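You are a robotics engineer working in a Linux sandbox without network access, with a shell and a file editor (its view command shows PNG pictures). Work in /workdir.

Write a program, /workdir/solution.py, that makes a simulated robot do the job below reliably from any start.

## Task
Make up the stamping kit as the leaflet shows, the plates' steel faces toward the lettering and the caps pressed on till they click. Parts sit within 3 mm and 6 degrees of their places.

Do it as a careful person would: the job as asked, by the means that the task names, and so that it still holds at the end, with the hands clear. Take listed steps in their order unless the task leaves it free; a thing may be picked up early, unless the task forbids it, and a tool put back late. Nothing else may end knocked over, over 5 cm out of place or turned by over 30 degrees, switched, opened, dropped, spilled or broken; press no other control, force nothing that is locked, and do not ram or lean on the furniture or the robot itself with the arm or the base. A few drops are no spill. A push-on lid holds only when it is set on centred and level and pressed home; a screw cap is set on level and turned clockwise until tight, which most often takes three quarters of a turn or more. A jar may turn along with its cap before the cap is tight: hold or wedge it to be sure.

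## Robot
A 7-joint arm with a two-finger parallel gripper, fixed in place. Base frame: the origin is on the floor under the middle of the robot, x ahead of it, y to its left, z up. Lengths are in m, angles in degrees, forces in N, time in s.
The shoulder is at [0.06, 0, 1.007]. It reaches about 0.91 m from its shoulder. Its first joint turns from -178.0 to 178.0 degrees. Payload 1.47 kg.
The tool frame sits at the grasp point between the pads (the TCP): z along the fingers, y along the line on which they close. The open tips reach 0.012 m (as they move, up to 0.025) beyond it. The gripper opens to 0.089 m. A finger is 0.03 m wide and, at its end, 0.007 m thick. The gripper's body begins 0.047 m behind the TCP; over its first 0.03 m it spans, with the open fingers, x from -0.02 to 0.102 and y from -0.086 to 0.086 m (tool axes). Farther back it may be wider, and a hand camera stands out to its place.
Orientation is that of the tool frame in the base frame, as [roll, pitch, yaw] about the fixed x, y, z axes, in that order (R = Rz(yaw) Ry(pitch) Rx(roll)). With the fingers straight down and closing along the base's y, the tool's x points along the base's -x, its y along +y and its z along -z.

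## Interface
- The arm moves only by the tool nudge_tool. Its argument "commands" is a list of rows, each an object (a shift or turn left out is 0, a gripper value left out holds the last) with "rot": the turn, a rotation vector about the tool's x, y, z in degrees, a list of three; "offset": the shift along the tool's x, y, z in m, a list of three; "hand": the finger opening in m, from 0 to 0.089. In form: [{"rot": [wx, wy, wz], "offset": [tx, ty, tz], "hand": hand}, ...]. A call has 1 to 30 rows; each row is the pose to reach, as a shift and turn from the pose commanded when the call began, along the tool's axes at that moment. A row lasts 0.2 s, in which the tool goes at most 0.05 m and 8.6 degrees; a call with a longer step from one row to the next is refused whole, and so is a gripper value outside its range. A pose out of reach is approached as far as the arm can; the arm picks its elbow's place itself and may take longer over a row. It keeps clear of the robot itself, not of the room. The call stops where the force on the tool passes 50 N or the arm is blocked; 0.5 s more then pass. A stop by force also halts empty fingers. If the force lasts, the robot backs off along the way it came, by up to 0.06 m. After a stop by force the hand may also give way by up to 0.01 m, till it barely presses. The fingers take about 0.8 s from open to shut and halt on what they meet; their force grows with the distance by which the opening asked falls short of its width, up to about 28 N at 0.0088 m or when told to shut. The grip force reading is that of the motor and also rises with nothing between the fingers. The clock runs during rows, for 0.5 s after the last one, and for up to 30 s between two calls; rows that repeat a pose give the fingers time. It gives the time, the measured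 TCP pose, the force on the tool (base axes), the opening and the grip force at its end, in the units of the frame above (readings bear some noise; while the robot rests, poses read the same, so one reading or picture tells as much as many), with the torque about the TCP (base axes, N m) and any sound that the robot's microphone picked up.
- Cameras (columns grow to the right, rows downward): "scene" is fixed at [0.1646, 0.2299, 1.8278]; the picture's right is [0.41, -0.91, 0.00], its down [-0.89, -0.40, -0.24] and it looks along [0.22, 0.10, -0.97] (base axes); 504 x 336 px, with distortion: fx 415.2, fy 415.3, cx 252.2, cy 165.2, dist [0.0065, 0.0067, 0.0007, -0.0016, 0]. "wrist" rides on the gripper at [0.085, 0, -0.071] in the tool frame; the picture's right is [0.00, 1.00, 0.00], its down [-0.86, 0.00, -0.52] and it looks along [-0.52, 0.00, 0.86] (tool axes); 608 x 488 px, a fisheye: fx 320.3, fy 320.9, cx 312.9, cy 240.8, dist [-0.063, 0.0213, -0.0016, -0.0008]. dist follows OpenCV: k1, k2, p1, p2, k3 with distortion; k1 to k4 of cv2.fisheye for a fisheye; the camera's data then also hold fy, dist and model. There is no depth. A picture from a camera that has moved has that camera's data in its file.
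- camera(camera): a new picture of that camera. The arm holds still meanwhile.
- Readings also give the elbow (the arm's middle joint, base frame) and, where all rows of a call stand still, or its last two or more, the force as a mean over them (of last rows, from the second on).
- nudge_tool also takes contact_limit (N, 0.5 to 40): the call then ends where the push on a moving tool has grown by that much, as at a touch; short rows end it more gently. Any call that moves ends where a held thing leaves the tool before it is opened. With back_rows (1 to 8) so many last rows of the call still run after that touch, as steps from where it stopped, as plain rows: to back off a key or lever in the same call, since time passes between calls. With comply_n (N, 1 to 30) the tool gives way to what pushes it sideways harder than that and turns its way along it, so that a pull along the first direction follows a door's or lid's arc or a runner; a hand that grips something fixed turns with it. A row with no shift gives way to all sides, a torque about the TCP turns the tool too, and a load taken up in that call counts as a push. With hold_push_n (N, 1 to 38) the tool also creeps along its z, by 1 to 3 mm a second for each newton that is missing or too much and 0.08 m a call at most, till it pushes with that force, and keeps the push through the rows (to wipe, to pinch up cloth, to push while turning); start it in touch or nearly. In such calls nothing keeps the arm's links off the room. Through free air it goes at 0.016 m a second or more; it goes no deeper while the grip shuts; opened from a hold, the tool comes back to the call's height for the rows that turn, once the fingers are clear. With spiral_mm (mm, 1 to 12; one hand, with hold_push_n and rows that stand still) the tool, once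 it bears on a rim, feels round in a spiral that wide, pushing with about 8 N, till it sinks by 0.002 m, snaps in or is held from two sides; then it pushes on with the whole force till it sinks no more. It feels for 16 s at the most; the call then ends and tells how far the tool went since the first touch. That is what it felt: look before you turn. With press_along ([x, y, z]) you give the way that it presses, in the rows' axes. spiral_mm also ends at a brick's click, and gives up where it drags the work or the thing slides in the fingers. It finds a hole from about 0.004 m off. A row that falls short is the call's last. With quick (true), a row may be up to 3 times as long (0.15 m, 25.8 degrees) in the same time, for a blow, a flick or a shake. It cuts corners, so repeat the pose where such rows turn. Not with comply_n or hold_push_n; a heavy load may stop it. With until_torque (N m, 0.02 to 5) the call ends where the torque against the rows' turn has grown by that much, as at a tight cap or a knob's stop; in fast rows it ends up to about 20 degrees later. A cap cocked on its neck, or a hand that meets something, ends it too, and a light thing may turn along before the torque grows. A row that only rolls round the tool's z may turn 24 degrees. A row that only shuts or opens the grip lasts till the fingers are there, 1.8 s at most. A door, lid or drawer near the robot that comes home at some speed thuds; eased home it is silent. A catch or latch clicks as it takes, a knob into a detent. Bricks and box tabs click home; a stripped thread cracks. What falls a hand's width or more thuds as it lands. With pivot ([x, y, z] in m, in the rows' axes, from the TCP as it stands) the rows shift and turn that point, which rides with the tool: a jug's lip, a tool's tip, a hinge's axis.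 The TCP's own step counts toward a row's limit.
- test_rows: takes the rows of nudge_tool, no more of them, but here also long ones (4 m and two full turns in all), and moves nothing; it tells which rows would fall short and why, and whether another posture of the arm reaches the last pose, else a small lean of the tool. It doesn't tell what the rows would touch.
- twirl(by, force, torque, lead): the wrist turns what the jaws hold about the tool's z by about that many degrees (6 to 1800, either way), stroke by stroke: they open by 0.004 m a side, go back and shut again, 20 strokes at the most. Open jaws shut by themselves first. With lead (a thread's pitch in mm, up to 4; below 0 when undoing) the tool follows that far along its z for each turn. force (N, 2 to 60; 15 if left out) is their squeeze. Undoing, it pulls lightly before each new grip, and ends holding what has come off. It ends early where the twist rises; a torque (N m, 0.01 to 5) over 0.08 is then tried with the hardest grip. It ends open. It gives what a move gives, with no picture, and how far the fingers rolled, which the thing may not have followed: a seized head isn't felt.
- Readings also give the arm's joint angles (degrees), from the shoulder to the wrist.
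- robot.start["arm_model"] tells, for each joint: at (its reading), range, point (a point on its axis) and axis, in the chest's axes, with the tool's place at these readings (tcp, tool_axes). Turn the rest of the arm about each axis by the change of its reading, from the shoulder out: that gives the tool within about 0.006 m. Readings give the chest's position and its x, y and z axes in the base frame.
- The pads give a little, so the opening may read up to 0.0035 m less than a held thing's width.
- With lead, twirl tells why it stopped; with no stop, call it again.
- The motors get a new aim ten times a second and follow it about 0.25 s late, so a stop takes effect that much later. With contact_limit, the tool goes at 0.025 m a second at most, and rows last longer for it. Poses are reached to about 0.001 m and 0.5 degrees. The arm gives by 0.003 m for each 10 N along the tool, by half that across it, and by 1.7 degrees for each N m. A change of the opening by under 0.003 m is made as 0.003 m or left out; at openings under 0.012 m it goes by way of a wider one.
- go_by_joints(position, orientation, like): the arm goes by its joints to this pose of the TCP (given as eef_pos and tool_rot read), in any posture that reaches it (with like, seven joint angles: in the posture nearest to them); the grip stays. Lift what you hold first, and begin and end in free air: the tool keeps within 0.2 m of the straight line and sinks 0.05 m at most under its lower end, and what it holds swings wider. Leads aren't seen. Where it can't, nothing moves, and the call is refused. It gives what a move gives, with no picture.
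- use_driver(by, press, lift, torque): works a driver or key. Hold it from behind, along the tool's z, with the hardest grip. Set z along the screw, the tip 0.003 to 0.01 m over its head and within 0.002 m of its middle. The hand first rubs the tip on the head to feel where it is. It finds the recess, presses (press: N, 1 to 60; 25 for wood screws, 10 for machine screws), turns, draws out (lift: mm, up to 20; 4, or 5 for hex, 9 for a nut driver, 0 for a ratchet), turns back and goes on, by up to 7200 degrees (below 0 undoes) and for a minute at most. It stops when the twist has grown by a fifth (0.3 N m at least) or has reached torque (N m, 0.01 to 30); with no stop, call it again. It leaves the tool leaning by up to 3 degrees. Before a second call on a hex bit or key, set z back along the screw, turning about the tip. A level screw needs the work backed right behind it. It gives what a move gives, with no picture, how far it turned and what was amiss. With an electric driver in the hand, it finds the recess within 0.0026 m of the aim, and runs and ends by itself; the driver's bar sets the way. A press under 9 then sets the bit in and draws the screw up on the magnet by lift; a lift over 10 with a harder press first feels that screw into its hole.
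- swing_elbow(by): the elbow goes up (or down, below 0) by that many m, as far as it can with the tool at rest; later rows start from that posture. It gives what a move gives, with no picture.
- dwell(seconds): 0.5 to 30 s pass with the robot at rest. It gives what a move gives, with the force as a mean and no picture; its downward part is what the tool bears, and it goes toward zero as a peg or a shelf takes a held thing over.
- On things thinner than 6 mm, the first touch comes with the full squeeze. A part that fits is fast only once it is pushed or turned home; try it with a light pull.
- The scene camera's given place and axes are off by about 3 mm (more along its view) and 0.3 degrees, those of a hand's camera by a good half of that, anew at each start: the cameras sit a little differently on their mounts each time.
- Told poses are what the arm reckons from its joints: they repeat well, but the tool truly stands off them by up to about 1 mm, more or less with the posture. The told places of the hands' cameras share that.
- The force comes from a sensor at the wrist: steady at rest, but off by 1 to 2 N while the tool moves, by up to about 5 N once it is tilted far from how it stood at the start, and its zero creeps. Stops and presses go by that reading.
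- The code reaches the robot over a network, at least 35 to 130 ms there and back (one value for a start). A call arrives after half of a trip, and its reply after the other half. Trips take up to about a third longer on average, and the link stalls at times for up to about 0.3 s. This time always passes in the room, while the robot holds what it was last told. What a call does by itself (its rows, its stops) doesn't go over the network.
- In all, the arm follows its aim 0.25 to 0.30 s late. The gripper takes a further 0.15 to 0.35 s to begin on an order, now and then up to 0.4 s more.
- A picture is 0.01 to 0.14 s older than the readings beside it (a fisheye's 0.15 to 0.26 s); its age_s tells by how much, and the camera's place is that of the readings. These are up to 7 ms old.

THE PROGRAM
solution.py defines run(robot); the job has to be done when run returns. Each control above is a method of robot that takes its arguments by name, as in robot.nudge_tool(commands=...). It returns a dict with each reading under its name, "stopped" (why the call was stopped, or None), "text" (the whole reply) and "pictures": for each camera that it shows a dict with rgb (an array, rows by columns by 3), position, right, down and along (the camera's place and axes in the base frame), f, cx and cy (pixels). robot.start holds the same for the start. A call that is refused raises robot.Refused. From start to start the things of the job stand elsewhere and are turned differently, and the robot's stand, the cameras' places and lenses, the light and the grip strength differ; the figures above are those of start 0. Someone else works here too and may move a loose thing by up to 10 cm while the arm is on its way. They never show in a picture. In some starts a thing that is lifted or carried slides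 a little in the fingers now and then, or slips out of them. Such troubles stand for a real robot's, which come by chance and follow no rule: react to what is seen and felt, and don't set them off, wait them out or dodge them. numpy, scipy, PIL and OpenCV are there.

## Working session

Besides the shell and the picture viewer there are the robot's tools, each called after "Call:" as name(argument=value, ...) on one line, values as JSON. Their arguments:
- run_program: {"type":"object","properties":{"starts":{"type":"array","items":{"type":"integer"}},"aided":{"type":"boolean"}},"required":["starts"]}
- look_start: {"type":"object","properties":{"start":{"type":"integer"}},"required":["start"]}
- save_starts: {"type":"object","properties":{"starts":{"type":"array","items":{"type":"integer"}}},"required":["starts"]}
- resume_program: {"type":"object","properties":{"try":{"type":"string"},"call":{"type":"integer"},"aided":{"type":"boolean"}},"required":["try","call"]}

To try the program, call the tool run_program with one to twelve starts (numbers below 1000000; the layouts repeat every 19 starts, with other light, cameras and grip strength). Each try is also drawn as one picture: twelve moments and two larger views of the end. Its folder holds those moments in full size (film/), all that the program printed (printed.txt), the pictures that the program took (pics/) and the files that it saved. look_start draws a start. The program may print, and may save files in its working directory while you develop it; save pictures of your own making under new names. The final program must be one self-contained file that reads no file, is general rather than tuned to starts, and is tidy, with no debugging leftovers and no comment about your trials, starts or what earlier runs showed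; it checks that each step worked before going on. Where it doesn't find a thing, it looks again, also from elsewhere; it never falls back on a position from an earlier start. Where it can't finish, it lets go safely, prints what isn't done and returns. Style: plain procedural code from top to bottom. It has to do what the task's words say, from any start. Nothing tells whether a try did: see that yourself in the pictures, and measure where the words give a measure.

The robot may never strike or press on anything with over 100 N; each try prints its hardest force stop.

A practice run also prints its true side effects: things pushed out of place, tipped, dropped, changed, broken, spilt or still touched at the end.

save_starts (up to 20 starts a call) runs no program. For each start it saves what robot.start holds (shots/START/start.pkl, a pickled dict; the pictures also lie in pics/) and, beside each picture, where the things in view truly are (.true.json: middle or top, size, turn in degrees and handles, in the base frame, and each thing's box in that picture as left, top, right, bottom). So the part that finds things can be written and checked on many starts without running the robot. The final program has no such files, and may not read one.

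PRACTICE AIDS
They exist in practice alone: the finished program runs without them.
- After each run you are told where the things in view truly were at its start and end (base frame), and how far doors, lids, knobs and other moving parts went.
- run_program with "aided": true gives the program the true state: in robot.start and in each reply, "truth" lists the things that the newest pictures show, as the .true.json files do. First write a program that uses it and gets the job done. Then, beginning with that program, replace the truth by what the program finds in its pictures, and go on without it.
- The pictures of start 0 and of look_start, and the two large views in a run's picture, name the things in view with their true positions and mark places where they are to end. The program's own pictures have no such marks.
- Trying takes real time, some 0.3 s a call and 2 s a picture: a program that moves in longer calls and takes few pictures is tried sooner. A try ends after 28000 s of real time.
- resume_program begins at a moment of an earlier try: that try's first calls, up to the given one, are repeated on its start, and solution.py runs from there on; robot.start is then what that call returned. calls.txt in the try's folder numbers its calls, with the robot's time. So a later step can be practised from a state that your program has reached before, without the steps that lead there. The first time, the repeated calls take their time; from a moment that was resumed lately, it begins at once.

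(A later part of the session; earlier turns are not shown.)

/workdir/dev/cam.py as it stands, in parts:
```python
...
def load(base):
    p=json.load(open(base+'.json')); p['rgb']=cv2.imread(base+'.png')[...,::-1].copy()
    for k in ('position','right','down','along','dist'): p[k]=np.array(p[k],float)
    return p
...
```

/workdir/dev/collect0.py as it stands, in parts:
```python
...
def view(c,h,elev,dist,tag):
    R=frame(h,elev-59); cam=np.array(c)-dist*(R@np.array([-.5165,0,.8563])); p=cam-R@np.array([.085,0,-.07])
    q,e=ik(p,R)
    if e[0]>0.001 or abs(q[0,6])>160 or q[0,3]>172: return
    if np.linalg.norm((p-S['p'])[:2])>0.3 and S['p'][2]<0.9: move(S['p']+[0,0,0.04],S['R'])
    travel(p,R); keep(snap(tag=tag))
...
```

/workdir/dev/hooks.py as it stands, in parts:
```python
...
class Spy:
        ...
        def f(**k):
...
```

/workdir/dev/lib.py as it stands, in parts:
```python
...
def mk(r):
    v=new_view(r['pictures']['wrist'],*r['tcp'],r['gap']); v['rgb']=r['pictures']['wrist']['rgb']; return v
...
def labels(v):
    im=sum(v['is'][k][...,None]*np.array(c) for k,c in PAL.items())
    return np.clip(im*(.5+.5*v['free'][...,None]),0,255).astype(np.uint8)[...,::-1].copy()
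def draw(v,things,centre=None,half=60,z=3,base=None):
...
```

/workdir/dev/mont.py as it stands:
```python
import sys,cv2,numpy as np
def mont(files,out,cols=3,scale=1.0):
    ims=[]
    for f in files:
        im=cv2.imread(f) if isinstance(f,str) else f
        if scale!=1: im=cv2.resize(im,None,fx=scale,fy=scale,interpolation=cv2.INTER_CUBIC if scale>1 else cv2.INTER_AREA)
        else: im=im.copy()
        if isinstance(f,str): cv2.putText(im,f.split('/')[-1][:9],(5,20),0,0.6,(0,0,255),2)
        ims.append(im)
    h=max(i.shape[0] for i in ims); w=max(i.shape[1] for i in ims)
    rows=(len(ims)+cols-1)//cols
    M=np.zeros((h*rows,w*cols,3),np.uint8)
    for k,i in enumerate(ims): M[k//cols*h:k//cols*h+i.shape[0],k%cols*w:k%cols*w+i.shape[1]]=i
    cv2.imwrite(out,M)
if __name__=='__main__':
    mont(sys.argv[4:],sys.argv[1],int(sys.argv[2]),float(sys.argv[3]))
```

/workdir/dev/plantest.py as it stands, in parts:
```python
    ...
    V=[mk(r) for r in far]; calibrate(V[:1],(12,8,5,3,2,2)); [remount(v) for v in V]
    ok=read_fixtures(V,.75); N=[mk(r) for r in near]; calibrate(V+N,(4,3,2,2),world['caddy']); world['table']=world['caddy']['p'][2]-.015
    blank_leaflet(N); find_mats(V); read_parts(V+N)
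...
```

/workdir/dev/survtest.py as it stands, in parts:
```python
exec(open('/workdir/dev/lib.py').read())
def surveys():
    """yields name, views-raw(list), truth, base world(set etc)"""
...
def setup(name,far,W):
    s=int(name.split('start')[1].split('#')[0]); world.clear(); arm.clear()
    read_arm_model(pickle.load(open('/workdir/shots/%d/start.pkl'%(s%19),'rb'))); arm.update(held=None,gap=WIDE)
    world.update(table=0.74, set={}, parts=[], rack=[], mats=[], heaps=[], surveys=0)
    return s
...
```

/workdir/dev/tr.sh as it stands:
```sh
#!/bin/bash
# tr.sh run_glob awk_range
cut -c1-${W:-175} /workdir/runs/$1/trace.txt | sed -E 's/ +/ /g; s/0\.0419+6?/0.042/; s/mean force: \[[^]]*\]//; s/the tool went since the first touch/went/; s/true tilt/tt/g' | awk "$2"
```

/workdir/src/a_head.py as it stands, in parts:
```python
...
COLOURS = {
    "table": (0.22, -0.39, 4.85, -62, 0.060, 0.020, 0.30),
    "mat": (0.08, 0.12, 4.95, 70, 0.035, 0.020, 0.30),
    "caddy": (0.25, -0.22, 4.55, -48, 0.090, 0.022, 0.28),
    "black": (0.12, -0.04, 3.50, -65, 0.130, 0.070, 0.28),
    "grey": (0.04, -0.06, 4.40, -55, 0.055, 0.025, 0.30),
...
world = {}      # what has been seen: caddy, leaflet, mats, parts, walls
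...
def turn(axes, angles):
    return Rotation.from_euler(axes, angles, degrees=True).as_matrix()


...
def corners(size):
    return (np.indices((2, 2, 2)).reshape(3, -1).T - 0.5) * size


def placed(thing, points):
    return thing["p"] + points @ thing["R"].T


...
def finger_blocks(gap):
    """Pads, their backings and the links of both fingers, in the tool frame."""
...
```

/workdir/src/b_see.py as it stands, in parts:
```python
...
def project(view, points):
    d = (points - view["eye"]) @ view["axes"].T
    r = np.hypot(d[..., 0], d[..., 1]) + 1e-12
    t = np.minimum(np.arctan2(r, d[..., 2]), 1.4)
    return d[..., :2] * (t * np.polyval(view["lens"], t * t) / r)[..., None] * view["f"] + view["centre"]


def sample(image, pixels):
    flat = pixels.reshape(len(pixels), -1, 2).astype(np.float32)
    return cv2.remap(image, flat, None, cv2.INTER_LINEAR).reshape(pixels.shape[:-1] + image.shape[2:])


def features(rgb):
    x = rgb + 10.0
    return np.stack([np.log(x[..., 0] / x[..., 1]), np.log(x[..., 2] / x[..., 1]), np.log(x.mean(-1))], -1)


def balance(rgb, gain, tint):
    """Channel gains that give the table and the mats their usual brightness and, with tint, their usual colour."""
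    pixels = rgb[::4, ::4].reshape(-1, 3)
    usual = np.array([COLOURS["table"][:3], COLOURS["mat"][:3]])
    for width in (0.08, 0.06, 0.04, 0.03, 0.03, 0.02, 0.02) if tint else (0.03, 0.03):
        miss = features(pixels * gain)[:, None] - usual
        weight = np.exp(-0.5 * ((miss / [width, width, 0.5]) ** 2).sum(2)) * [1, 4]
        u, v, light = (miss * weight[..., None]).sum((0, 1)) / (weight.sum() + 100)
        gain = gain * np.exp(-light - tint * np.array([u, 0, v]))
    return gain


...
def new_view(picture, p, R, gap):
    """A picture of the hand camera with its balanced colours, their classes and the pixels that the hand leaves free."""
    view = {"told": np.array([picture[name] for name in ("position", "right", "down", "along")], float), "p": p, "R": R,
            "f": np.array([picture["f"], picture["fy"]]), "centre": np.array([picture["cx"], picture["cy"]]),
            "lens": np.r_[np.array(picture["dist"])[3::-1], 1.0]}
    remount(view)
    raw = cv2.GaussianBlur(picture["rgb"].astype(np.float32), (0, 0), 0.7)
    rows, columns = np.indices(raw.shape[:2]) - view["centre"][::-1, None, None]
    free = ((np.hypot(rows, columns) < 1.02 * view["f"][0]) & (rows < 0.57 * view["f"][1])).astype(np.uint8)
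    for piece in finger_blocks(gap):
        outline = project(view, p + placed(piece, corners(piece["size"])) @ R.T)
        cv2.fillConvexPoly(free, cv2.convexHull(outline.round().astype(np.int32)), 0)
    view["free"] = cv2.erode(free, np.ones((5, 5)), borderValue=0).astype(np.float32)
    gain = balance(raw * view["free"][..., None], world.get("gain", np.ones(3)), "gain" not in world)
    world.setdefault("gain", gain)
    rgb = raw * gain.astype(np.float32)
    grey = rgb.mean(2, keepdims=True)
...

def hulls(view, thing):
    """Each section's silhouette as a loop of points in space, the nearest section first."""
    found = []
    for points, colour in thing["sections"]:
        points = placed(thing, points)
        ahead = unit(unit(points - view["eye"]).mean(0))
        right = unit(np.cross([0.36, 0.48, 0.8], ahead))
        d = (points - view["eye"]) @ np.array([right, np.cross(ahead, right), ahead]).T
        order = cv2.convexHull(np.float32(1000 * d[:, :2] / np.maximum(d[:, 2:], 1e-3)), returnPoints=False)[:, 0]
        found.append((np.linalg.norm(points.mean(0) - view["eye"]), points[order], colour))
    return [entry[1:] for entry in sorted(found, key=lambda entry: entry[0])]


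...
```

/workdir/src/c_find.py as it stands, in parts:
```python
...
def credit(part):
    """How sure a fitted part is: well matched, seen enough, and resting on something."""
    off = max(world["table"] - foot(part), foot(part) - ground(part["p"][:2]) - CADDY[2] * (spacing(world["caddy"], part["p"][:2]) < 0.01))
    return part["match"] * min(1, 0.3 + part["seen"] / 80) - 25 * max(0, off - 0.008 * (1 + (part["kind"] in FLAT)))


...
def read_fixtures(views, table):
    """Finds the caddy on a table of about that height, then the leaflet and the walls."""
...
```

View /tmp/a.png

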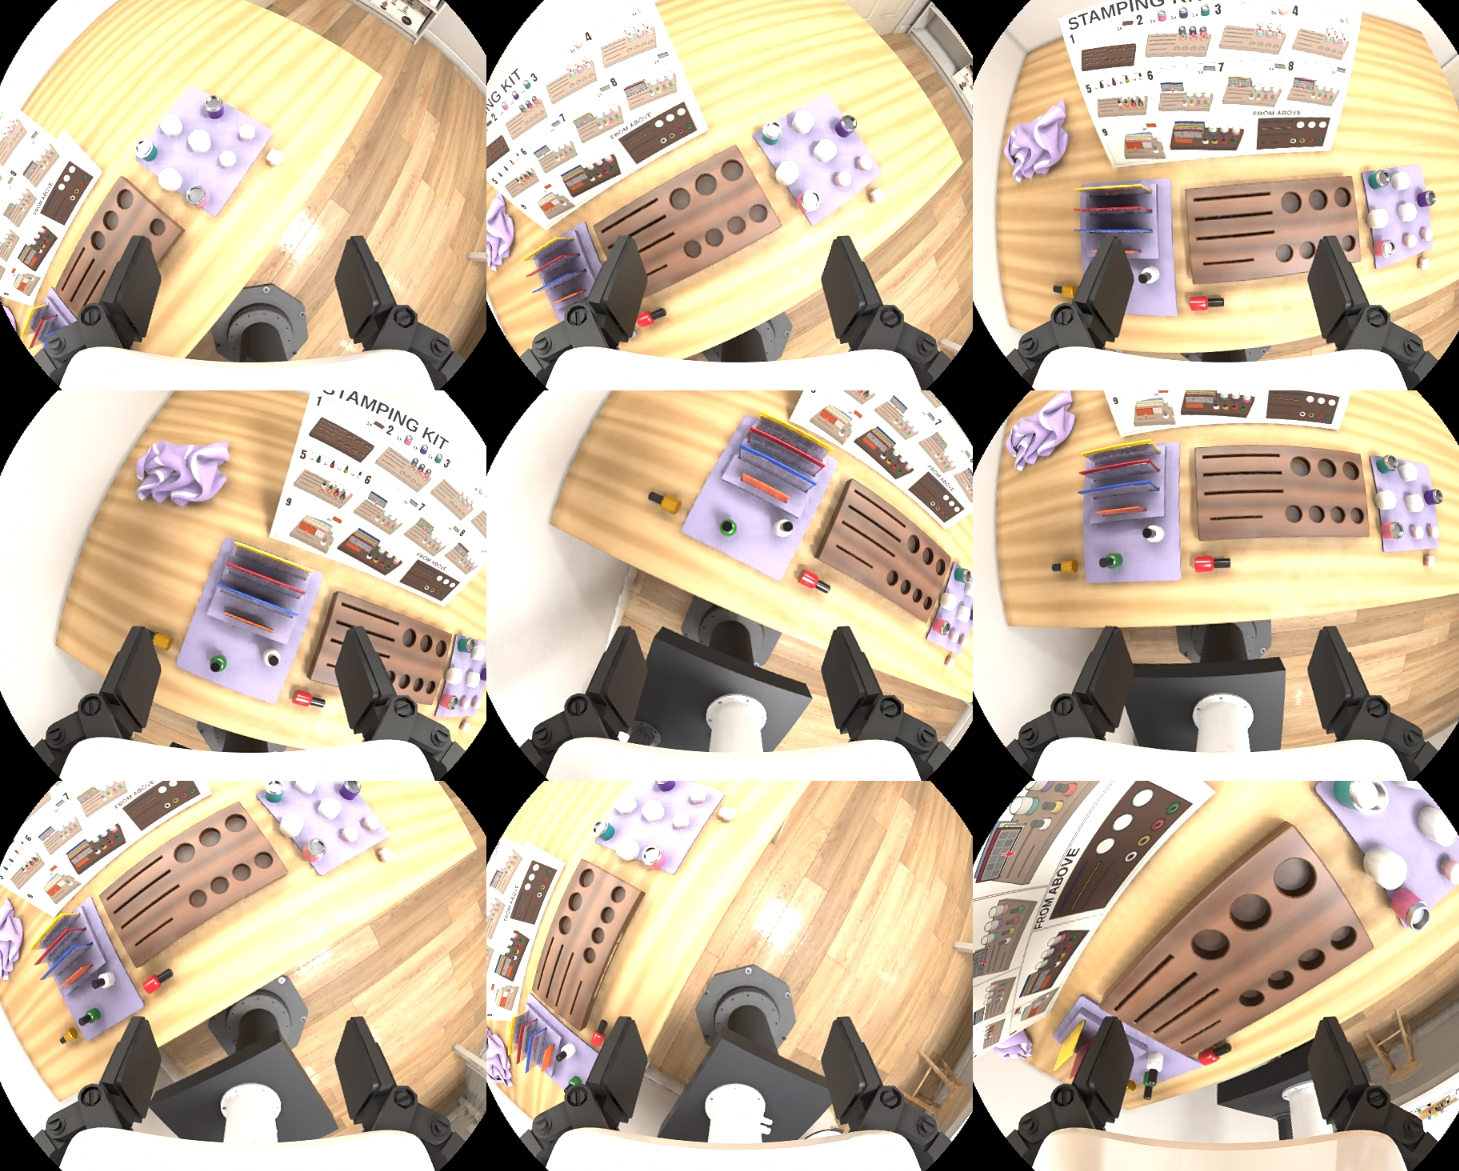

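```bash
cd /workdir && cat > dev/t83.py <<'E'
exec(open('/workdir/dev/survtest.py').read().split("if __name__")[0])
ims=[]
for name,far,near,T,W in surveys():
    if name.endswith('#0') and 'start83' not in name: continue
    s=[(r['pictures']['wrist']['rgb'].max(2)>245).mean() for r in far]
    print(name,np.round(s,2),np.round([r['pictures']['wrist']['rgb'][50:350,100:500].mean() for r in far]))
    if 'start83' in name: ims.append(np.hstack([r['pictures']['wrist']['rgb'][...,::-1] for r in far[:4]]))
cv2.imwrite('/tmp/a.png',cv2.resize(np.vstack(ims[:4]),None,fx=.6,fy=.6))
E
python3 dev/t83.py; cat runs/015_start85/printed.txt | head; tail -3 runs/015_start85/calls.txt; cat runs/015_start85/trace.txt
```

```text
007_start19 [0.   0.   0.   0.01] [123. 112. 113. 135.]
007_start20 [0.01 0.05 0.01 0.07] [123. 134. 134. 144.]
008_start21 [0.03 0.   0.   0.01] [134. 115. 121. 129.]
008_start22 [0. 0. 0. 0.] [109.  99. 125. 113.]
008_start23 [0. 0. 0. 0.] [96. 85. 94. 93.]
008_start24 [0. 0. 0. 0.] [130.  96. 107. 124.]
008_start25 [0.01 0.   0.   0.01] [122. 119. 126. 131.]
008_start28 [0.   0.   0.   0.01] [124. 104. 119. 129.]
008_start29 [0. 0. 0. 0.] [ 96.  83.  95. 102.]
008_start30 [0.03 0.   0.   0.  ] [123. 106. 121. 137.]
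008_start31 [0. 0. 0. 0.] [112. 109. 115. 117.]
008_start32 [0.   0.08 0.03 0.04] [123. 138. 132. 140.]
008_start34 [0. 0. 0. 0.] [130. 113. 127. 135.]
008_start37 [0. 0. 0. 0.] [98. 82. 87. 89.]
011_start14#1 [0. 0. 0. 0. 0. 0. 0. 0.] [116. 110. 105.  89.  82.  91. 104. 101.]
012_start0#1 [0.03 0.01 0.   0.   0.   0.   0.01 0.01] [146. 137. 120. 122. 104. 107. 119. 120.]
012_start10#1 [0. 0. 0. 0. 0. 0. 0. 0.] [117. 107. 100.  98.  81.  83.  95.  95.]
012_start10#2 [0. 0. 0. 0. 0. 0. 0. 0.] [122. 117.  99.  82.  82.  88.  93. 105.]
012_start10#3 [0. 0. 0. 0. 0. 0. 0. 0.] [117. 105. 100.  95.  86.  81.  97.  98.]
012_start10#4 [0. 0. 0. 0. 0. 0. 0. 0.] [123. 106. 101.  89.  79.  93.  94.  91.]
012_start18#1 [0. 0. 0. 0. 0. 0. 0. 0.] [126. 103.  96. 112.  85.  98.  97. 101.]
012_start5#1 [0.06 0.   0.   0.   0.   0.   0.   0.01] [151. 117. 113. 122.  95. 101. 106. 125.]
013_start79#1 [0. 0. 0. 0. 0. 0. 0. 0.] [130. 120. 100.  99.  91.  94.  98. 100.]
013_start79#2 [0. 0. 0. 0. 0. 0. 0. 0.] [128. 125. 115. 111. 102. 104. 109. 108.]
013_start79#3 [0. 0. 0. 0. 0. 0. 0. 0.] [127. 124. 114. 112.  90.  97. 108. 112.]
013_start80#1 [0. 0. 0. 0. 0. 0. 0. 0.] [120. 113. 102.  98.  98.  90.  92. 106.]
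015_start77#1 [0. 0. 0. 0. 0. 0. 0. 0.] [108. 116. 100.  94.  90.  82.  86.  92.]
015_start77#2 [0.01 0.   0.   0.   0.   0.   0.   0.  ] [121. 113. 120.  98.  85.  90.  93.  86.]
015_start77#3 [0. 0. 0. 0. 0. 0. 0. 0.] [109. 115. 112. 119.  93.  93.  92.  98.]
015_start83#0 [0.56 0.59 0.5  0.48 0.45 0.37 0.49 0.53] [212. 202. 182. 180. 172. 165. 185. 195.]
015_start83#1 [0.62 0.58 0.6  0.51 0.4  0.37 0.45 0.42] [218. 197. 190. 184. 166. 164. 178. 183.]
015_start83#2 [0.71 0.58 0.66 0.49 0.38 0.51 0.48 0.41] [228. 205. 199. 179. 166. 180. 185. 185.]
015_start83#3 [0.58 0.58 0.58 0.55 0.51 0.44 0.49 0.42] [217. 202. 188. 186. 178. 171. 186. 185.]
015_start83#4 [0.5  0.6  0.55 0.51 0.3  0.38 0.51 0.52] [203. 200. 184. 183. 159. 165. 186. 194.]
015_start83#5 [0.6  0.61 0.58 0.46 0.43 0.51 0.43 0.59] [220. 211. 191. 176. 171. 181. 178. 203.]
015_start91#1 [0. 0. 0. 0. 0. 0. 0. 0.] [135. 130. 110. 109.  99. 100. 112. 111.]
solution.py:328: RuntimeWarning: invalid value encountered in power
  fitting += (ground[:, 10:-2] - ground[:, 2:-10]) * (0.1 + 0.4 * own[:, :-12] ** 0.25)
39 60.3 s nudge_tool
40 63.5 s nudge_tool
41 64.5 s nudge_tool
   9.4  first look True mount [-0.4  1.3 -6.4  1.2 -1.2 -0.9]
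```

View /tmp/a.png

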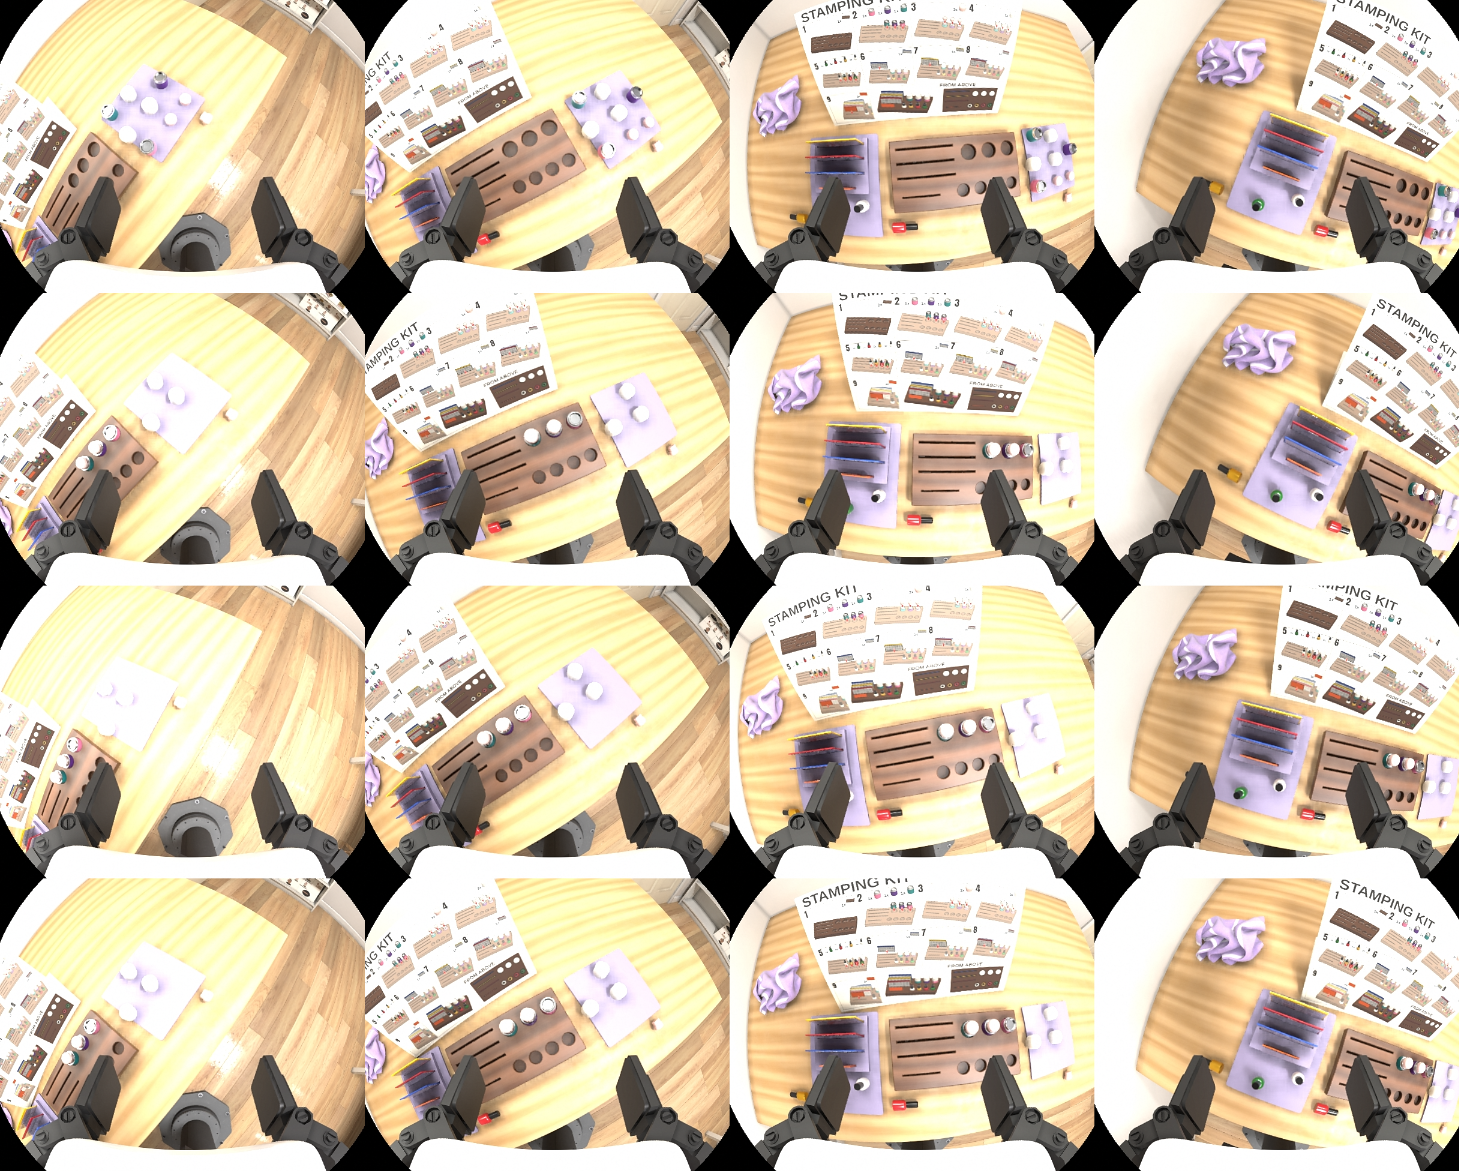

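Call:
save_starts(starts=[1000,1001,1002,1003,1004,1005,1006,1007,1008,1009,1010,1011,1012,1013,1014,1015,1016,1017,1018,1019])

```text
shots/1000: start.pkl, pics/000_scene.true.json, pics/000_wrist.true.json
shots/1001: start.pkl, pics/000_scene.true.json, pics/000_wrist.true.json
shots/1002: start.pkl, pics/000_scene.true.json, pics/000_wrist.true.json
shots/1003: start.pkl, pics/000_scene.true.json, pics/000_wrist.true.json
shots/1004: start.pkl, pics/000_scene.true.json, pics/000_wrist.true.json
shots/1005: start.pkl, pics/000_scene.true.json, pics/000_wrist.true.json
shots/1006: start.pkl, pics/000_scene.true.json, pics/000_wrist.true.json
shots/1007: start.pkl, pics/000_scene.true.json, pics/000_wrist.true.json
shots/1008: start.pkl, pics/000_scene.true.json, pics/000_wrist.true.json
shots/1009: start.pkl, pics/000_scene.true.json, pics/000_wrist.true.json
shots/1010: start.pkl, pics/000_scene.true.json, pics/000_wrist.true.json
shots/1011: start.pkl, pics/000_scene.true.json, pics/000_wrist.true.json
shots/1012: start.pkl, pics/000_scene.true.json, pics/000_wrist.true.json
shots/1013: start.pkl, pics/000_scene.true.json, pics/000_wrist.true.json
shots/1014: start.pkl, pics/000_scene.true.json, pics/000_wrist.true.json
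shots/1015: start.pkl, pics/000_scene.true.json, pics/000_wrist.true.json
shots/1016: start.pkl, pics/000_scene.true.json, pics/000_wrist.true.json
shots/1017: start.pkl, pics/000_scene.true.json, pics/000_wrist.true.json
shots/1018: start.pkl, pics/000_scene.true.json, pics/000_wrist.true.json
shots/1019: start.pkl, pics/000_scene.true.json, pics/000_wrist.true.json
```

Call:
save_starts(starts=[1020,1021,1022,1023,1024,1025,1026,1027,1028,1029,1030,1031,1032,1033,1034,1035,1036,1037,83,85])

```text
shots/1020: start.pkl, pics/000_scene.true.json, pics/000_wrist.true.json
shots/1021: start.pkl, pics/000_scene.true.json, pics/000_wrist.true.json
shots/1022: start.pkl, pics/000_scene.true.json, pics/000_wrist.true.json
shots/1023: start.pkl, pics/000_scene.true.json, pics/000_wrist.true.json
shots/1024: start.pkl, pics/000_scene.true.json, pics/000_wrist.true.json
shots/1025: start.pkl, pics/000_scene.true.json, pics/000_wrist.true.json
shots/1026: start.pkl, pics/000_scene.true.json, pics/000_wrist.true.json
shots/1027: start.pkl, pics/000_scene.true.json, pics/000_wrist.true.json
shots/1028: start.pkl, pics/000_scene.true.json, pics/000_wrist.true.json
shots/1029: start.pkl, pics/000_scene.true.json, pics/000_wrist.true.json
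shots/1030: start.pkl, pics/000_scene.true.json, pics/000_wrist.true.json
shots/1031: start.pkl, pics/000_scene.true.json, pics/000_wrist.true.json
shots/1032: start.pkl, pics/000_scene.true.json, pics/000_wrist.true.json
shots/1033: start.pkl, pics/000_scene.true.json, pics/000_wrist.true.json
shots/1034: start.pkl, pics/000_scene.true.json, pics/000_wrist.true.json
shots/1035: start.pkl, pics/000_scene.true.json, pics/000_wrist.true.json
shots/1036: start.pkl, pics/000_scene.true.json, pics/000_wrist.true.json
shots/1037: start.pkl, pics/000_scene.true.json, pics/000_wrist.true.json
shots/83: start.pkl, pics/000_scene.true.json, pics/000_wrist.true.json
shots/85: start.pkl, pics/000_scene.true.json, pics/000_wrist.true.json
```

```bash
cd /workdir && cat > dev/bright.py <<'E'
import pickle,glob,numpy as np
rows=[]
for d in glob.glob('/workdir/shots/*'):
    s=int(d.split('/')[-1]); st=pickle.load(open(d+'/start.pkl','rb'))
    w=st['pictures']['wrist']['rgb'][50:350,100:500]; c=st['pictures']['scene']['rgb']
    rows.append((s%19,s,w.mean(),(w.max(2)>245).mean(),c.mean(),(c.max(2)>245).mean()))
for l in range(19):
    print(l,' | '.join('%4d %3.0f %.2f %3.0f %.2f'%r[1:] for r in sorted(rows) if r[0]==l))
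E
python3 dev/bright.py
```

```text
0    0 117 0.00 121 0.00 | 1007  92 0.00 116 0.01 | 1026 110 0.00 101 0.00
1    1  86 0.00 130 0.02 | 1008 108 0.00 108 0.00 | 1027 103 0.00 120 0.02
2    2 125 0.00 118 0.03 | 1009 113 0.01 108 0.01 | 1028 131 0.01 144 0.08
3    3 104 0.00 119 0.02 | 1010 119 0.00 142 0.02 | 1029  88 0.00 113 0.00
4    4 122 0.01 116 0.04 | 1011 107 0.00 129 0.02 | 1030  95 0.00 127 0.06
5    5 135 0.01 125 0.00 | 1012 119 0.00 119 0.01 | 1031 149 0.10 150 0.07
6    6 109 0.00 116 0.03 | 1013 104 0.00 126 0.06 | 1032 106 0.00 127 0.01
7    7 132 0.01 143 0.04 |   83 178 0.40 133 0.04 | 1014 102 0.00 121 0.02 | 1033 156 0.11 133 0.04
8    8  88 0.00 108 0.01 | 1015 110 0.01 136 0.02 | 1034 103 0.00 134 0.05
9    9  93 0.00 111 0.00 |   85 112 0.00 113 0.02 | 1016 125 0.00 126 0.00 | 1035 113 0.00 121 0.05
10   10 121 0.01 113 0.02 | 1017 100 0.00  95 0.00 | 1036 116 0.01 123 0.02
11   11  90 0.00 125 0.02 | 1018 104 0.00 118 0.01 | 1037 131 0.01 115 0.00
12   12 115 0.00 127 0.00 | 1000 120 0.00 127 0.00 | 1019 128 0.01 154 0.16
13   13 138 0.02 137 0.03 | 1001 107 0.00 126 0.01 | 1020 110 0.00 144 0.04
14   14  92 0.00 122 0.02 | 1002 106 0.00 115 0.00 | 1021 112 0.00 136 0.08
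15   15 124 0.01 118 0.03 | 1003 107 0.00 105 0.00 | 1022 100 0.00 110 0.01
16   16 105 0.00 126 0.00 | 1004 120 0.00 111 0.00 | 1023 113 0.00 140 0.05
17   17 129 0.01 126 0.06 | 1005 107 0.00 134 0.05 | 1024 122 0.00 115 0.00
18   18 106 0.00 110 0.00 | 1006  95 0.00 126 0.03 | 1025 115 0.00 137 0.06
```

```bash
cd /workdir && cp -r src src_v2 && python3 - <<'E'
import re
s=open('src/b_see.py').read()
old=s[s.index("def sample("):s.index("def features(")]
new='''def sample(image, pixels):
    """An image's values between its pixels; one that is kept in bytes gives shares from 0 to 1."""
    flat = pixels.reshape(len(pixels), -1, 2).astype(np.float32)
    values = cv2.remap(image, flat, None, cv2.INTER_LINEAR).reshape(pixels.shape[:-1] + image.shape[2:])
    return values / np.float32(255) if image.dtype == np.uint8 else values


'''
s=s.replace(old,new)
old=s[s.index("def features("):s.index("def balance(")]
new='''def features(x):
    return np.stack([np.log(x[..., 0] / x[..., 1]), np.log(x[..., 2] / x[..., 1]), np.log(x.mean(-1))], -1)


def classify(rgb, clipped):
    """How likely each pixel shows each colour. A clipped channel counts as bright as the colour would have it."""
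    x, bright, likely = features(rgb + 10), clipped.any(2), {}
    lit, clipped = rgb[bright] + 10, clipped[bright]
    for name, (u, v, light, way, along, across, spread) in COLOURS.items():
        hue = np.exp([u, 0, v])
        x[bright] = features(lit + clipped * (hue * (lit / hue).max(1, keepdims=True) - lit))
        miss = (x - np.float32([u, v, light])) @ np.float32(turn("z", way) / [along, across, spread])
        likely[name] = (1 + (miss ** 2).sum(2) / 6) ** -4.5 / (along * across * spread) ** 0.5
    total = sum(likely.values()) + 1e-3
    likely["rose"] += 0.3 * likely["caddy"]
    likely["ground"] = likely["table"] + likely["mat"]
    likely["steel"] = likely["white"] + likely["grey"] + likely["black"]
    return {name: np.uint8(255 * value / total + 0.5) for name, value in likely.items()}


'''
s=s.replace(old,new)
s=s.replace("features(pixels * gain)[:, None]","features(pixels * gain + 10)[:, None]")
old=s[s.index("    free = ((np.hypot(rows"):s.index("def hulls(")]
new='''    free = 255 * np.uint8((np.hypot(rows, columns) < 1.02 * view["f"][0]) & (rows < 0.57 * view["f"][1]))
    for piece in finger_blocks(gap):
        outline = project(view, p + placed(piece, corners(piece["size"])) @ R.T)
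        cv2.fillConvexPoly(free, cv2.convexHull(outline.round().astype(np.int32)), 0)
    view["free"] = cv2.erode(free, np.ones((5, 5)), borderValue=0)
    gain = balance(raw * (view["free"][..., None] > 0), world.get("gain", np.ones(3)), "gain" not in world)
    world.setdefault("gain", gain)
    rgb = raw * gain.astype(np.float32)
    view["image"] = np.dstack([rgb.mean(2), 2 * (rgb[..., ::2] - rgb[..., 1:2])])
    view["is"] = classify(rgb, np.clip((raw - 240) / 10, 0, 1))
    return view


'''
s=s.replace(old,new)
open('src/b_see.py','w').write(s)
s=open('dev/lib.py').read()
s=s.replace("im=sum(v['is'][k][...,None]*","im=sum(v['is'][k][...,None]/255*").replace("(.5+.5*v['free'][...,None])","(.5+.5/255*v['free'][...,None])")
open('dev/lib.py','w').write(s)
s=open('dev/reg.py').read()
s=s.replace("if e>9: bad","if e>30 and p['kind']=='cap' and credit(p)>.6: continue\n        if e>9: bad").replace("'J',4","'J',2").replace("read_fixtures(V,.75)","read_fixtures(V,.75) or read_fixtures(V,.74)")
open('dev/reg.py','w').write(s)
E
cat > dev/t83.py <<'E'
exec(open('/workdir/dev/survtest.py').read().split("if __name__")[0])
ims=[]
for name,far,near,T,W in surveys():
    if name in('015_start83#1','015_start83#0'):
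        setup(name,far,W); world.update(W)
        V=[mk(r) for r in far[:3]]
        ims.append(np.hstack([v['rgb'][:400,:,::-1] for v in V])); ims.append(np.hstack([labels(v)[:400] for v in V]))
cv2.imwrite('/tmp/a.png',cv2.resize(np.vstack(ims[:4]),None,fx=.8,fy=.8))
E
python3 dev/t83.py
```

```text
(no output)
```

View /tmp/a.png

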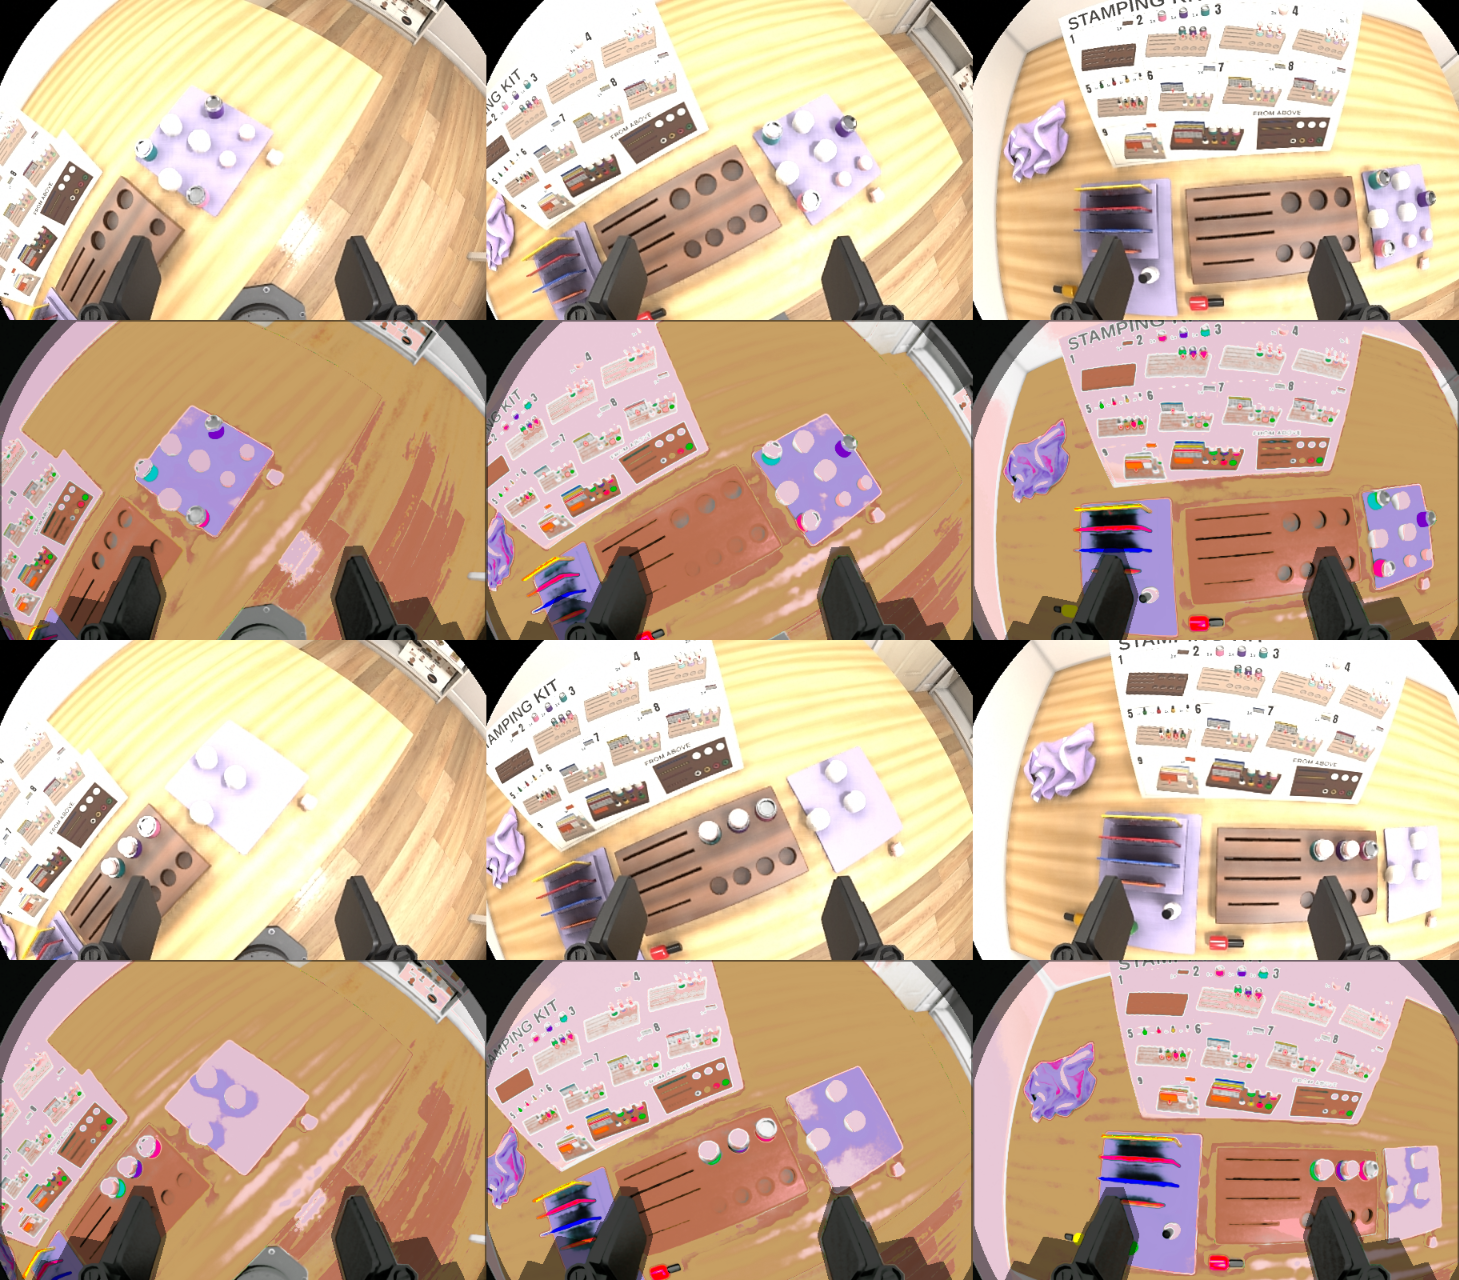

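```bash
cd /workdir && python3 - <<'E'
s=open('src/b_see.py').read()
s=s.replace('''    lit, clipped = rgb[bright] + 10, clipped[bright]
''','''    lit, cut = rgb[bright] + 10, clipped[bright]
''').replace("features(lit + clipped * (","features(lit + cut * (")
s=s.replace('''    likely["rose"] += 0.3 * likely["caddy"]
''','''    likely["white"] += clipped.min(2) * total
    likely["rose"] += 0.3 * likely["caddy"]
''').replace("np.uint8(255 * value / total + 0.5)","np.uint8(255 * np.minimum(value / total, 1) + 0.5)")
open('src/b_see.py','w').write(s)
E
time python3 dev/reg.py '#0|start83' > /tmp/reg1.txt 2>&1; cat /tmp/reg1.txt
```

```text
start14#0 ok1 n17 cad0.85 lf0.92 [0.20 0.54 m0.6] [0.61 0.14 m0.6] h1 mean1.3 mincred 0.42 []
start16#0 ok1 n17 cad0.79 lf0.91 [0.34 0.48 m0.5] [0.75 0.07 m0.6] h1 mean1.7 mincred 0.43 []
start0#0 ok1 n17 cad0.74 lf0.77 [0.27 0.55 m0.4] [0.68 0.14 m0.6] h1 mean2.0 mincred 0.34 []
start1#0 ok1 n17 cad0.80 lf0.87 [0.48 0.10 m0.6] [0.48 -0.48 m0.6] h1 mean1.3 mincred 0.43 []
start10#0 ok1 n17 cad0.80 lf0.83 [0.31 0.51 m0.5] [0.71 0.11 m0.7] h1 mean2.0 mincred 0.39 []
start13#0 ok1 n17 cad0.84 lf0.87 [0.43 0.09 m0.6] [0.43 -0.48 m0.6] h1 mean1.8 mincred 0.50 ['orange scraper 9mm c0.66']
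start18#0 ok1 n17 cad0.73 lf0.94 [0.34 0.55 m0.5] [0.75 0.14 m0.5] h1 mean2.4 mincred 0.37 []
start5#0 ok1 n17 cad0.85 lf0.92 [0.32 0.50 m0.6] [0.71 0.11 m0.5] h1 mean1.6 mincred 0.45 []
start78#0 ok1 n17 cad0.80 lf0.93 [0.28 0.55 m0.6] [0.68 0.14 m0.6] h1 mean2.1 mincred 0.40 []
start79#0 ok1 n17 cad0.78 lf0.85 [0.49 0.19 m0.5] [0.48 -0.38 m0.6] h1 mean1.4 mincred 0.48 []
start80#0 ok1 n17 cad0.76 lf0.91 [0.35 0.41 m0.6] [0.75 0.00 m0.5] h1 mean1.5 mincred 0.44 []
start81#0 ok1 n17 cad0.66 lf0.67 [0.32 0.50 m0.5] [0.72 0.11 m0.4] h1 mean1.7 mincred 0.43 []
start86#0 ok1 n17 cad0.80 lf0.85 [0.31 0.51 m0.5] [0.71 0.11 m0.6] h1 mean1.2 mincred 0.38 ['white polish 24mm c0.60']
start89#0 ok1 n17 cad0.81 lf0.84 [0.43 0.09 m0.7] [0.43 -0.48 m0.6] h1 mean1.7 mincred 0.46 ['orange scraper 10mm c0.67']
start79#0 ok1 n17 cad0.75 lf0.84 [0.49 0.19 m0.5] [0.48 -0.38 m0.6] h1 mean1.4 mincred 0.48 []
start86#0 ok1 n17 cad0.80 lf0.85 [0.31 0.51 m0.5] [0.71 0.11 m0.7] h1 mean1.1 mincred 0.39 ['rose head 11mm c0.64']
start77#0 ok1 n17 cad0.74 lf0.81 [0.48 0.10 m0.6] [0.48 -0.48 m0.5] h1 mean1.2 mincred 0.44 []
start82#0 ok1 n17 cad0.72 lf0.80 [0.43 0.14 m0.6] [0.43 -0.43 m0.6] h1 mean1.6 mincred 0.46 []
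multiprocessing.pool.RemoteTraceback: 
"""
Traceback (most recent call last):
  File "/workdir/dev/reg.py", line 16, in one
    ok=read_fixtures(V,.75) or read_fixtures(V,.74); find_mats(V); N=[mk(r) for r in near]; blank_leaflet(N); calibrate(V+N[:3],(4,3,2,2),world['caddy']); world['table']=world['caddy']['p'][2]-.015
                                                     ~~~~~~~~~^^^
  File "prog", line 543, in find_mats
KeyError: 'caddy'
"""

The above exception was the direct cause of the following exception:

Traceback (most recent call last):
  File "/workdir/dev/reg.py", line 33, in <module>
    for o in P.imap(one,jobs):
             ~~~~~~^^^^^^^^^^
KeyError: 'caddy'
real	2m20.586s
user	4m33.273s
sys	0m2.505s
```

```bash
cd /workdir && cat > dev/t83.py <<'E'
exec(open('/workdir/dev/survtest.py').read().split("if __name__")[0])
ims=[]
for name,far,near,T,W in surveys():
    if name in('015_start83#1','015_start83#0','013_start81#0'):
        setup(name,far,W); world['mount']=np.zeros(6); print(name,W['gain'])
        for r in far+near[:3]:
            v=mk(r); raw=cv2.GaussianBlur(v['rgb'].astype(np.float32),(0,0),.7); f=v['free']>0
            a=raw*f[...,None]; b=raw*(f&(raw.max(2)<245))[...,None]
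            print(balance(a,np.ones(3),True),balance(b,np.ones(3),True),balance(a,W['gain'],False)[1].round(2),balance(b,W['gain'],False)[1].round(2))
E
python3 dev/t83.py
```

```text
013_start81#0 [0.79 0.8  0.76]
[0.76 0.76 0.71] [0.76 0.76 0.71] 0.79 0.79
[0.87 0.88 0.85] [0.87 0.88 0.85] 0.87 0.87
[0.96 0.98 0.94] [0.96 0.98 0.94] 0.95 0.95
[0.93 0.95 0.91] [0.93 0.95 0.91] 0.93 0.93
[0.95 0.96 0.92] [0.95 0.96 0.92] 0.94 0.94
[1.   1.02 0.98] [1.   1.02 0.98] 1.0 1.0
[1.   1.02 0.96] [1.   1.02 0.96] 1.0 1.0
[0.93 0.94 0.85] [0.93 0.94 0.85] 0.91 0.91
[0.95 0.97 0.92] [0.96 0.97 0.92] 0.91 0.91
[0.94 0.95 0.92] [0.94 0.95 0.92] 0.94 0.94
[0.95 0.96 0.9 ] [0.95 0.96 0.9 ] 0.95 0.95
015_start83#0 [0.7  0.69 0.67]
[0.55 0.54 0.55] [0.72 0.7  0.61] 0.6 0.64
[0.53 0.49 0.56] [0.82 0.82 0.79] 0.7 0.8
[0.69 0.68 0.65] [0.71 0.71 0.68] 0.68 0.71
[0.71 0.7  0.67] [0.73 0.73 0.7 ] 0.7 0.74
[0.68 0.68 0.65] [0.73 0.72 0.69] 0.68 0.73
[0.74 0.73 0.7 ] [0.77 0.76 0.73] 0.73 0.76
[0.76 0.76 0.73] [0.8  0.8  0.77] 0.75 0.8
[0.67 0.62 0.71] [1.2  1.11 1.25] 0.66 0.71
[0.61 0.6  0.59] [0.72 0.72 0.68] 0.66 0.73
[0.66 0.65 0.62] [0.67 0.66 0.63] 0.66 0.67
[0.72 0.72 0.69] [0.75 0.75 0.72] 0.71 0.75
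015_start83#1 [0.7  0.69 0.67]
[0.54 0.49 0.56] [0.7  0.68 0.6 ] 0.64 0.7
[0.53 0.49 0.56] [0.87 0.87 0.83] 0.73 0.83
[0.55 0.54 0.57] [0.76 0.76 0.73] 0.69 0.76
[0.7  0.69 0.67] [0.73 0.73 0.7 ] 0.7 0.74
[0.69 0.68 0.66] [0.72 0.72 0.69] 0.69 0.73
[0.74 0.73 0.7 ] [0.76 0.76 0.72] 0.73 0.76
[0.79 0.79 0.76] [0.82 0.82 0.78] 0.78 0.81
[0.57 0.56 0.58] [0.75 0.75 0.72] 0.72 0.76
[0.53 0.49 0.55] [0.72 0.72 0.69] 0.69 0.73
[0.56 0.56 0.56] [0.66 0.66 0.62] 0.62 0.67
[0.74 0.74 0.71] [0.76 0.76 0.73] 0.73 0.76
```

```bash
cd /workdir && python3 - <<'E'
s=open('src/b_see.py').read()
s=s.replace('''    gain = balance(raw * (view["free"][..., None] > 0), world.get("gain", np.ones(3)), "gain" not in world)
''','''    usable = (view["free"] > 0) & (raw.max(2) < 245)
    gain = balance(raw * usable[..., None], world.get("gain", np.ones(3)), "gain" not in world)
''')
open('src/b_see.py','w').write(s)
s=open('dev/reg.py').read()
s=s.replace("    if name.endswith('#0'):\n","    if name.endswith('#0'):\n        world['gain']=W['gain']\n")
open('dev/reg.py','w').write(s)
E
time python3 dev/reg.py 'start83|start9.#0' > /tmp/reg1.txt 2>&1; cat /tmp/reg1.txt
```

```text
start83#0 ok1 n17 cad0.85 lf0.86 [0.48 0.14 m0.7] [0.49 -0.43 m0.6] h1 mean2.6 mincred 0.43 []
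start83#1 ok1 n17 cad0.74 lf0.84 [0.48 0.14 m0.7] [0.49 -0.43 m0.7] h1 mean3.0 mincred 0.44 []
start83#2 ok1 n17 cad0.76 lf0.85 [0.48 0.14 m0.6] [0.49 -0.43 m0.6] h1 mean2.6 mincred 0.42 ['rose head 610mm c0.56', 'white cap 310mm c0.51']
start83#3 ok1 n17 cad0.76 lf0.82 [0.48 0.14 m0.7] [0.49 -0.43 m0.6] h1 mean2.1 mincred 0.40 []
start83#4 ok1 n17 cad0.72 lf0.80 [0.48 0.14 m0.7] [0.49 -0.43 m0.6] h1 mean2.2 mincred 0.42 ['orange scraper 10mm c0.61']
start83#5 ok1 n17 cad0.76 lf0.82 [0.48 0.14 m0.6] [0.49 -0.43 m0.6] h1 mean2.4 mincred 0.42 ['rose head 608mm c0.56', 'white cap 712mm c0.44']
start91#0 ok1 n17 cad0.81 lf0.87 [0.27 0.55 m0.5] [0.68 0.14 m0.6] h1 mean2.4 mincred 0.39 []
start93#0 ok1 n17 cad0.79 lf0.93 [0.31 0.58 m0.5] [0.71 0.18 m0.6] h1 mean1.8 mincred 0.42 []
real	1m17.900s
user	2m21.189s
sys	0m1.972s
```

```bash
cd /workdir && for s in 77 82 91 93; do tail -n 22 runs/015_start$s/trace.txt | grep -v final | tail -n 1 | cut -c1-300; done; W=150 dev/tr.sh 015_start91 '/=== step/{s=$0} /confirm None|drift None|pick False|vanished|examine False|SURVEY|insert False/{print s; print}' | head -40; W=150 dev/tr.sh 015_start77 '/=== step/{s=$0} /confirm None|drift None|pick False|vanished|examine False|SURVEY|insert False/{print s; print}' | uniq | head -40
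```

```text
1826.0  S17 |0 nopick S17 push |1 stage stage nopick S17 stage push |5 stage stage |6 push |7 push |8 push |10 stage swing push |13 push |16 STOP(stopped in row 5: the hel) nopick S17 push push push REDO |14
1266.1  S17 |0 push |5 stage |10 stage |16 push push REDO |14
1420.8  S17 |0 stage |1 SLID[-1. -1. -4.] |9 stage |10 push |14 STOP(stopped in row 5: the hel) nopick S17 SLID[-0. -1.  4.] push |15 noconfirm noconfirm |16
1338.0  S17 |0 push |10 stage |11 stage stage |14 push push |15 noconfirm |16 push REDO |15

 65.6 SURVEY True mount [-0.4 0.1 -0.3 0.4 -2. -3.8] caddy m 0.79 err [ 1. -0.8 -0.4] dyaw 0.2 leaflet 0.88 mats 2 heaps 1 parts 17 set 0
 994.7 === step 14 ('plate', 'gold') call 558
1029.9 pick False gap 0.0 gold plate [0.339 0.617 0.785] tilt 1 m 0.82 n 130 | err [ 2.2 -0.2 -0.3] tt 0 dyaw -1
 994.7 === step 14 ('plate', 'gold') call 558
1097.4 SURVEY True mount [-0.4 0.1 -0.3 0.4 -2. -3.8] caddy m 0.62 err [ 1.1 -0.5 -0.4] dyaw 0.2 leaflet 0.88 mats 2 heaps 1 parts 3 set 14
1151.5 === step 15 ('plate', 'red') call 637
1215.5 confirm None
1151.5 === step 15 ('plate', 'red') call 637
1263.5 confirm None

 104.6 SURVEY True mount [ 1.2 -2.1 -3.5 -1.7 2.5 0.6] caddy m 0.82 err [-0.9 0.1 -0.5] dyaw 0.2 leaflet 0.91 mats 2 heaps 1 parts 17 set 0
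 104.6 === step 0 ('barrel', 'teal') call 42
 151.5 vanished teal barrel [0.542 -0.480 0.768] tilt 0 m 1.00 n 130 | err [13.6 26.1 -0.5] tt 0
 104.6 === step 0 ('barrel', 'teal') call 42
 151.5 drift None
 104.6 === step 0 ('barrel', 'teal') call 42
 151.5 pick False gap 0.0488 teal barrel [0.542 -0.480 0.768] tilt 0 m 1.00 n 130 | err [13.6 26.1 -0.5] tt 0
 104.6 === step 0 ('barrel', 'teal') call 42
 217.3 SURVEY True mount [ 1.2 -2.1 -3.5 -1.6 2.4 0.2] caddy m 0.81 err [-0.9 0.2 -0.3] dyaw 0.2 leaflet 0.90 mats 2 heaps 1 parts 17 set 0
 301.2 === step 1 ('barrel', 'purple') call 128
 399.7 vanished purple barrel [0.566 -0.104 0.757] tilt 90 m 0.65 n 206 | err [-0.9 0.5 -0.1] tt 90
 301.2 === step 1 ('barrel', 'purple') call 128
 399.7 drift None
 301.2 === step 1 ('barrel', 'purple') call 128
 399.7 pick False gap 0.0488 purple barrel [0.566 -0.104 0.757] tilt 90 m 0.65 n 206 | err [-0.9 0.5 -0.1] tt 90
 301.2 === step 1 ('barrel', 'purple') call 128
 466.6 SURVEY True mount [ 1.2 -2.1 -3.5 -1.6 2.4 0.2] caddy m 0.81 err [-0.9 0.3 -0.3] dyaw 0.2 leaflet 0.90 mats 2 heaps 1 parts 16 set 1
1601.0 === step 16 ('scraper', 'orange') call 804
1635.5 pick False gap 0.0 orange scraper [0.478 0.097 0.773] tilt 0 m 0.94 n 82 | err [-0.7 -0.4 -0.3] tt 0 dyaw -0
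1601.0 === step 16 ('scraper', 'orange') call 804
1699.8 SURVEY True mount [ 1.2 -2.1 -3.5 -1.6 2.4 0.2] caddy m 0.53 err [-0.9 0.2 -0.3] dyaw 0.1 leaflet 0.90 mats 2 heaps 1 parts 1 set 16
```

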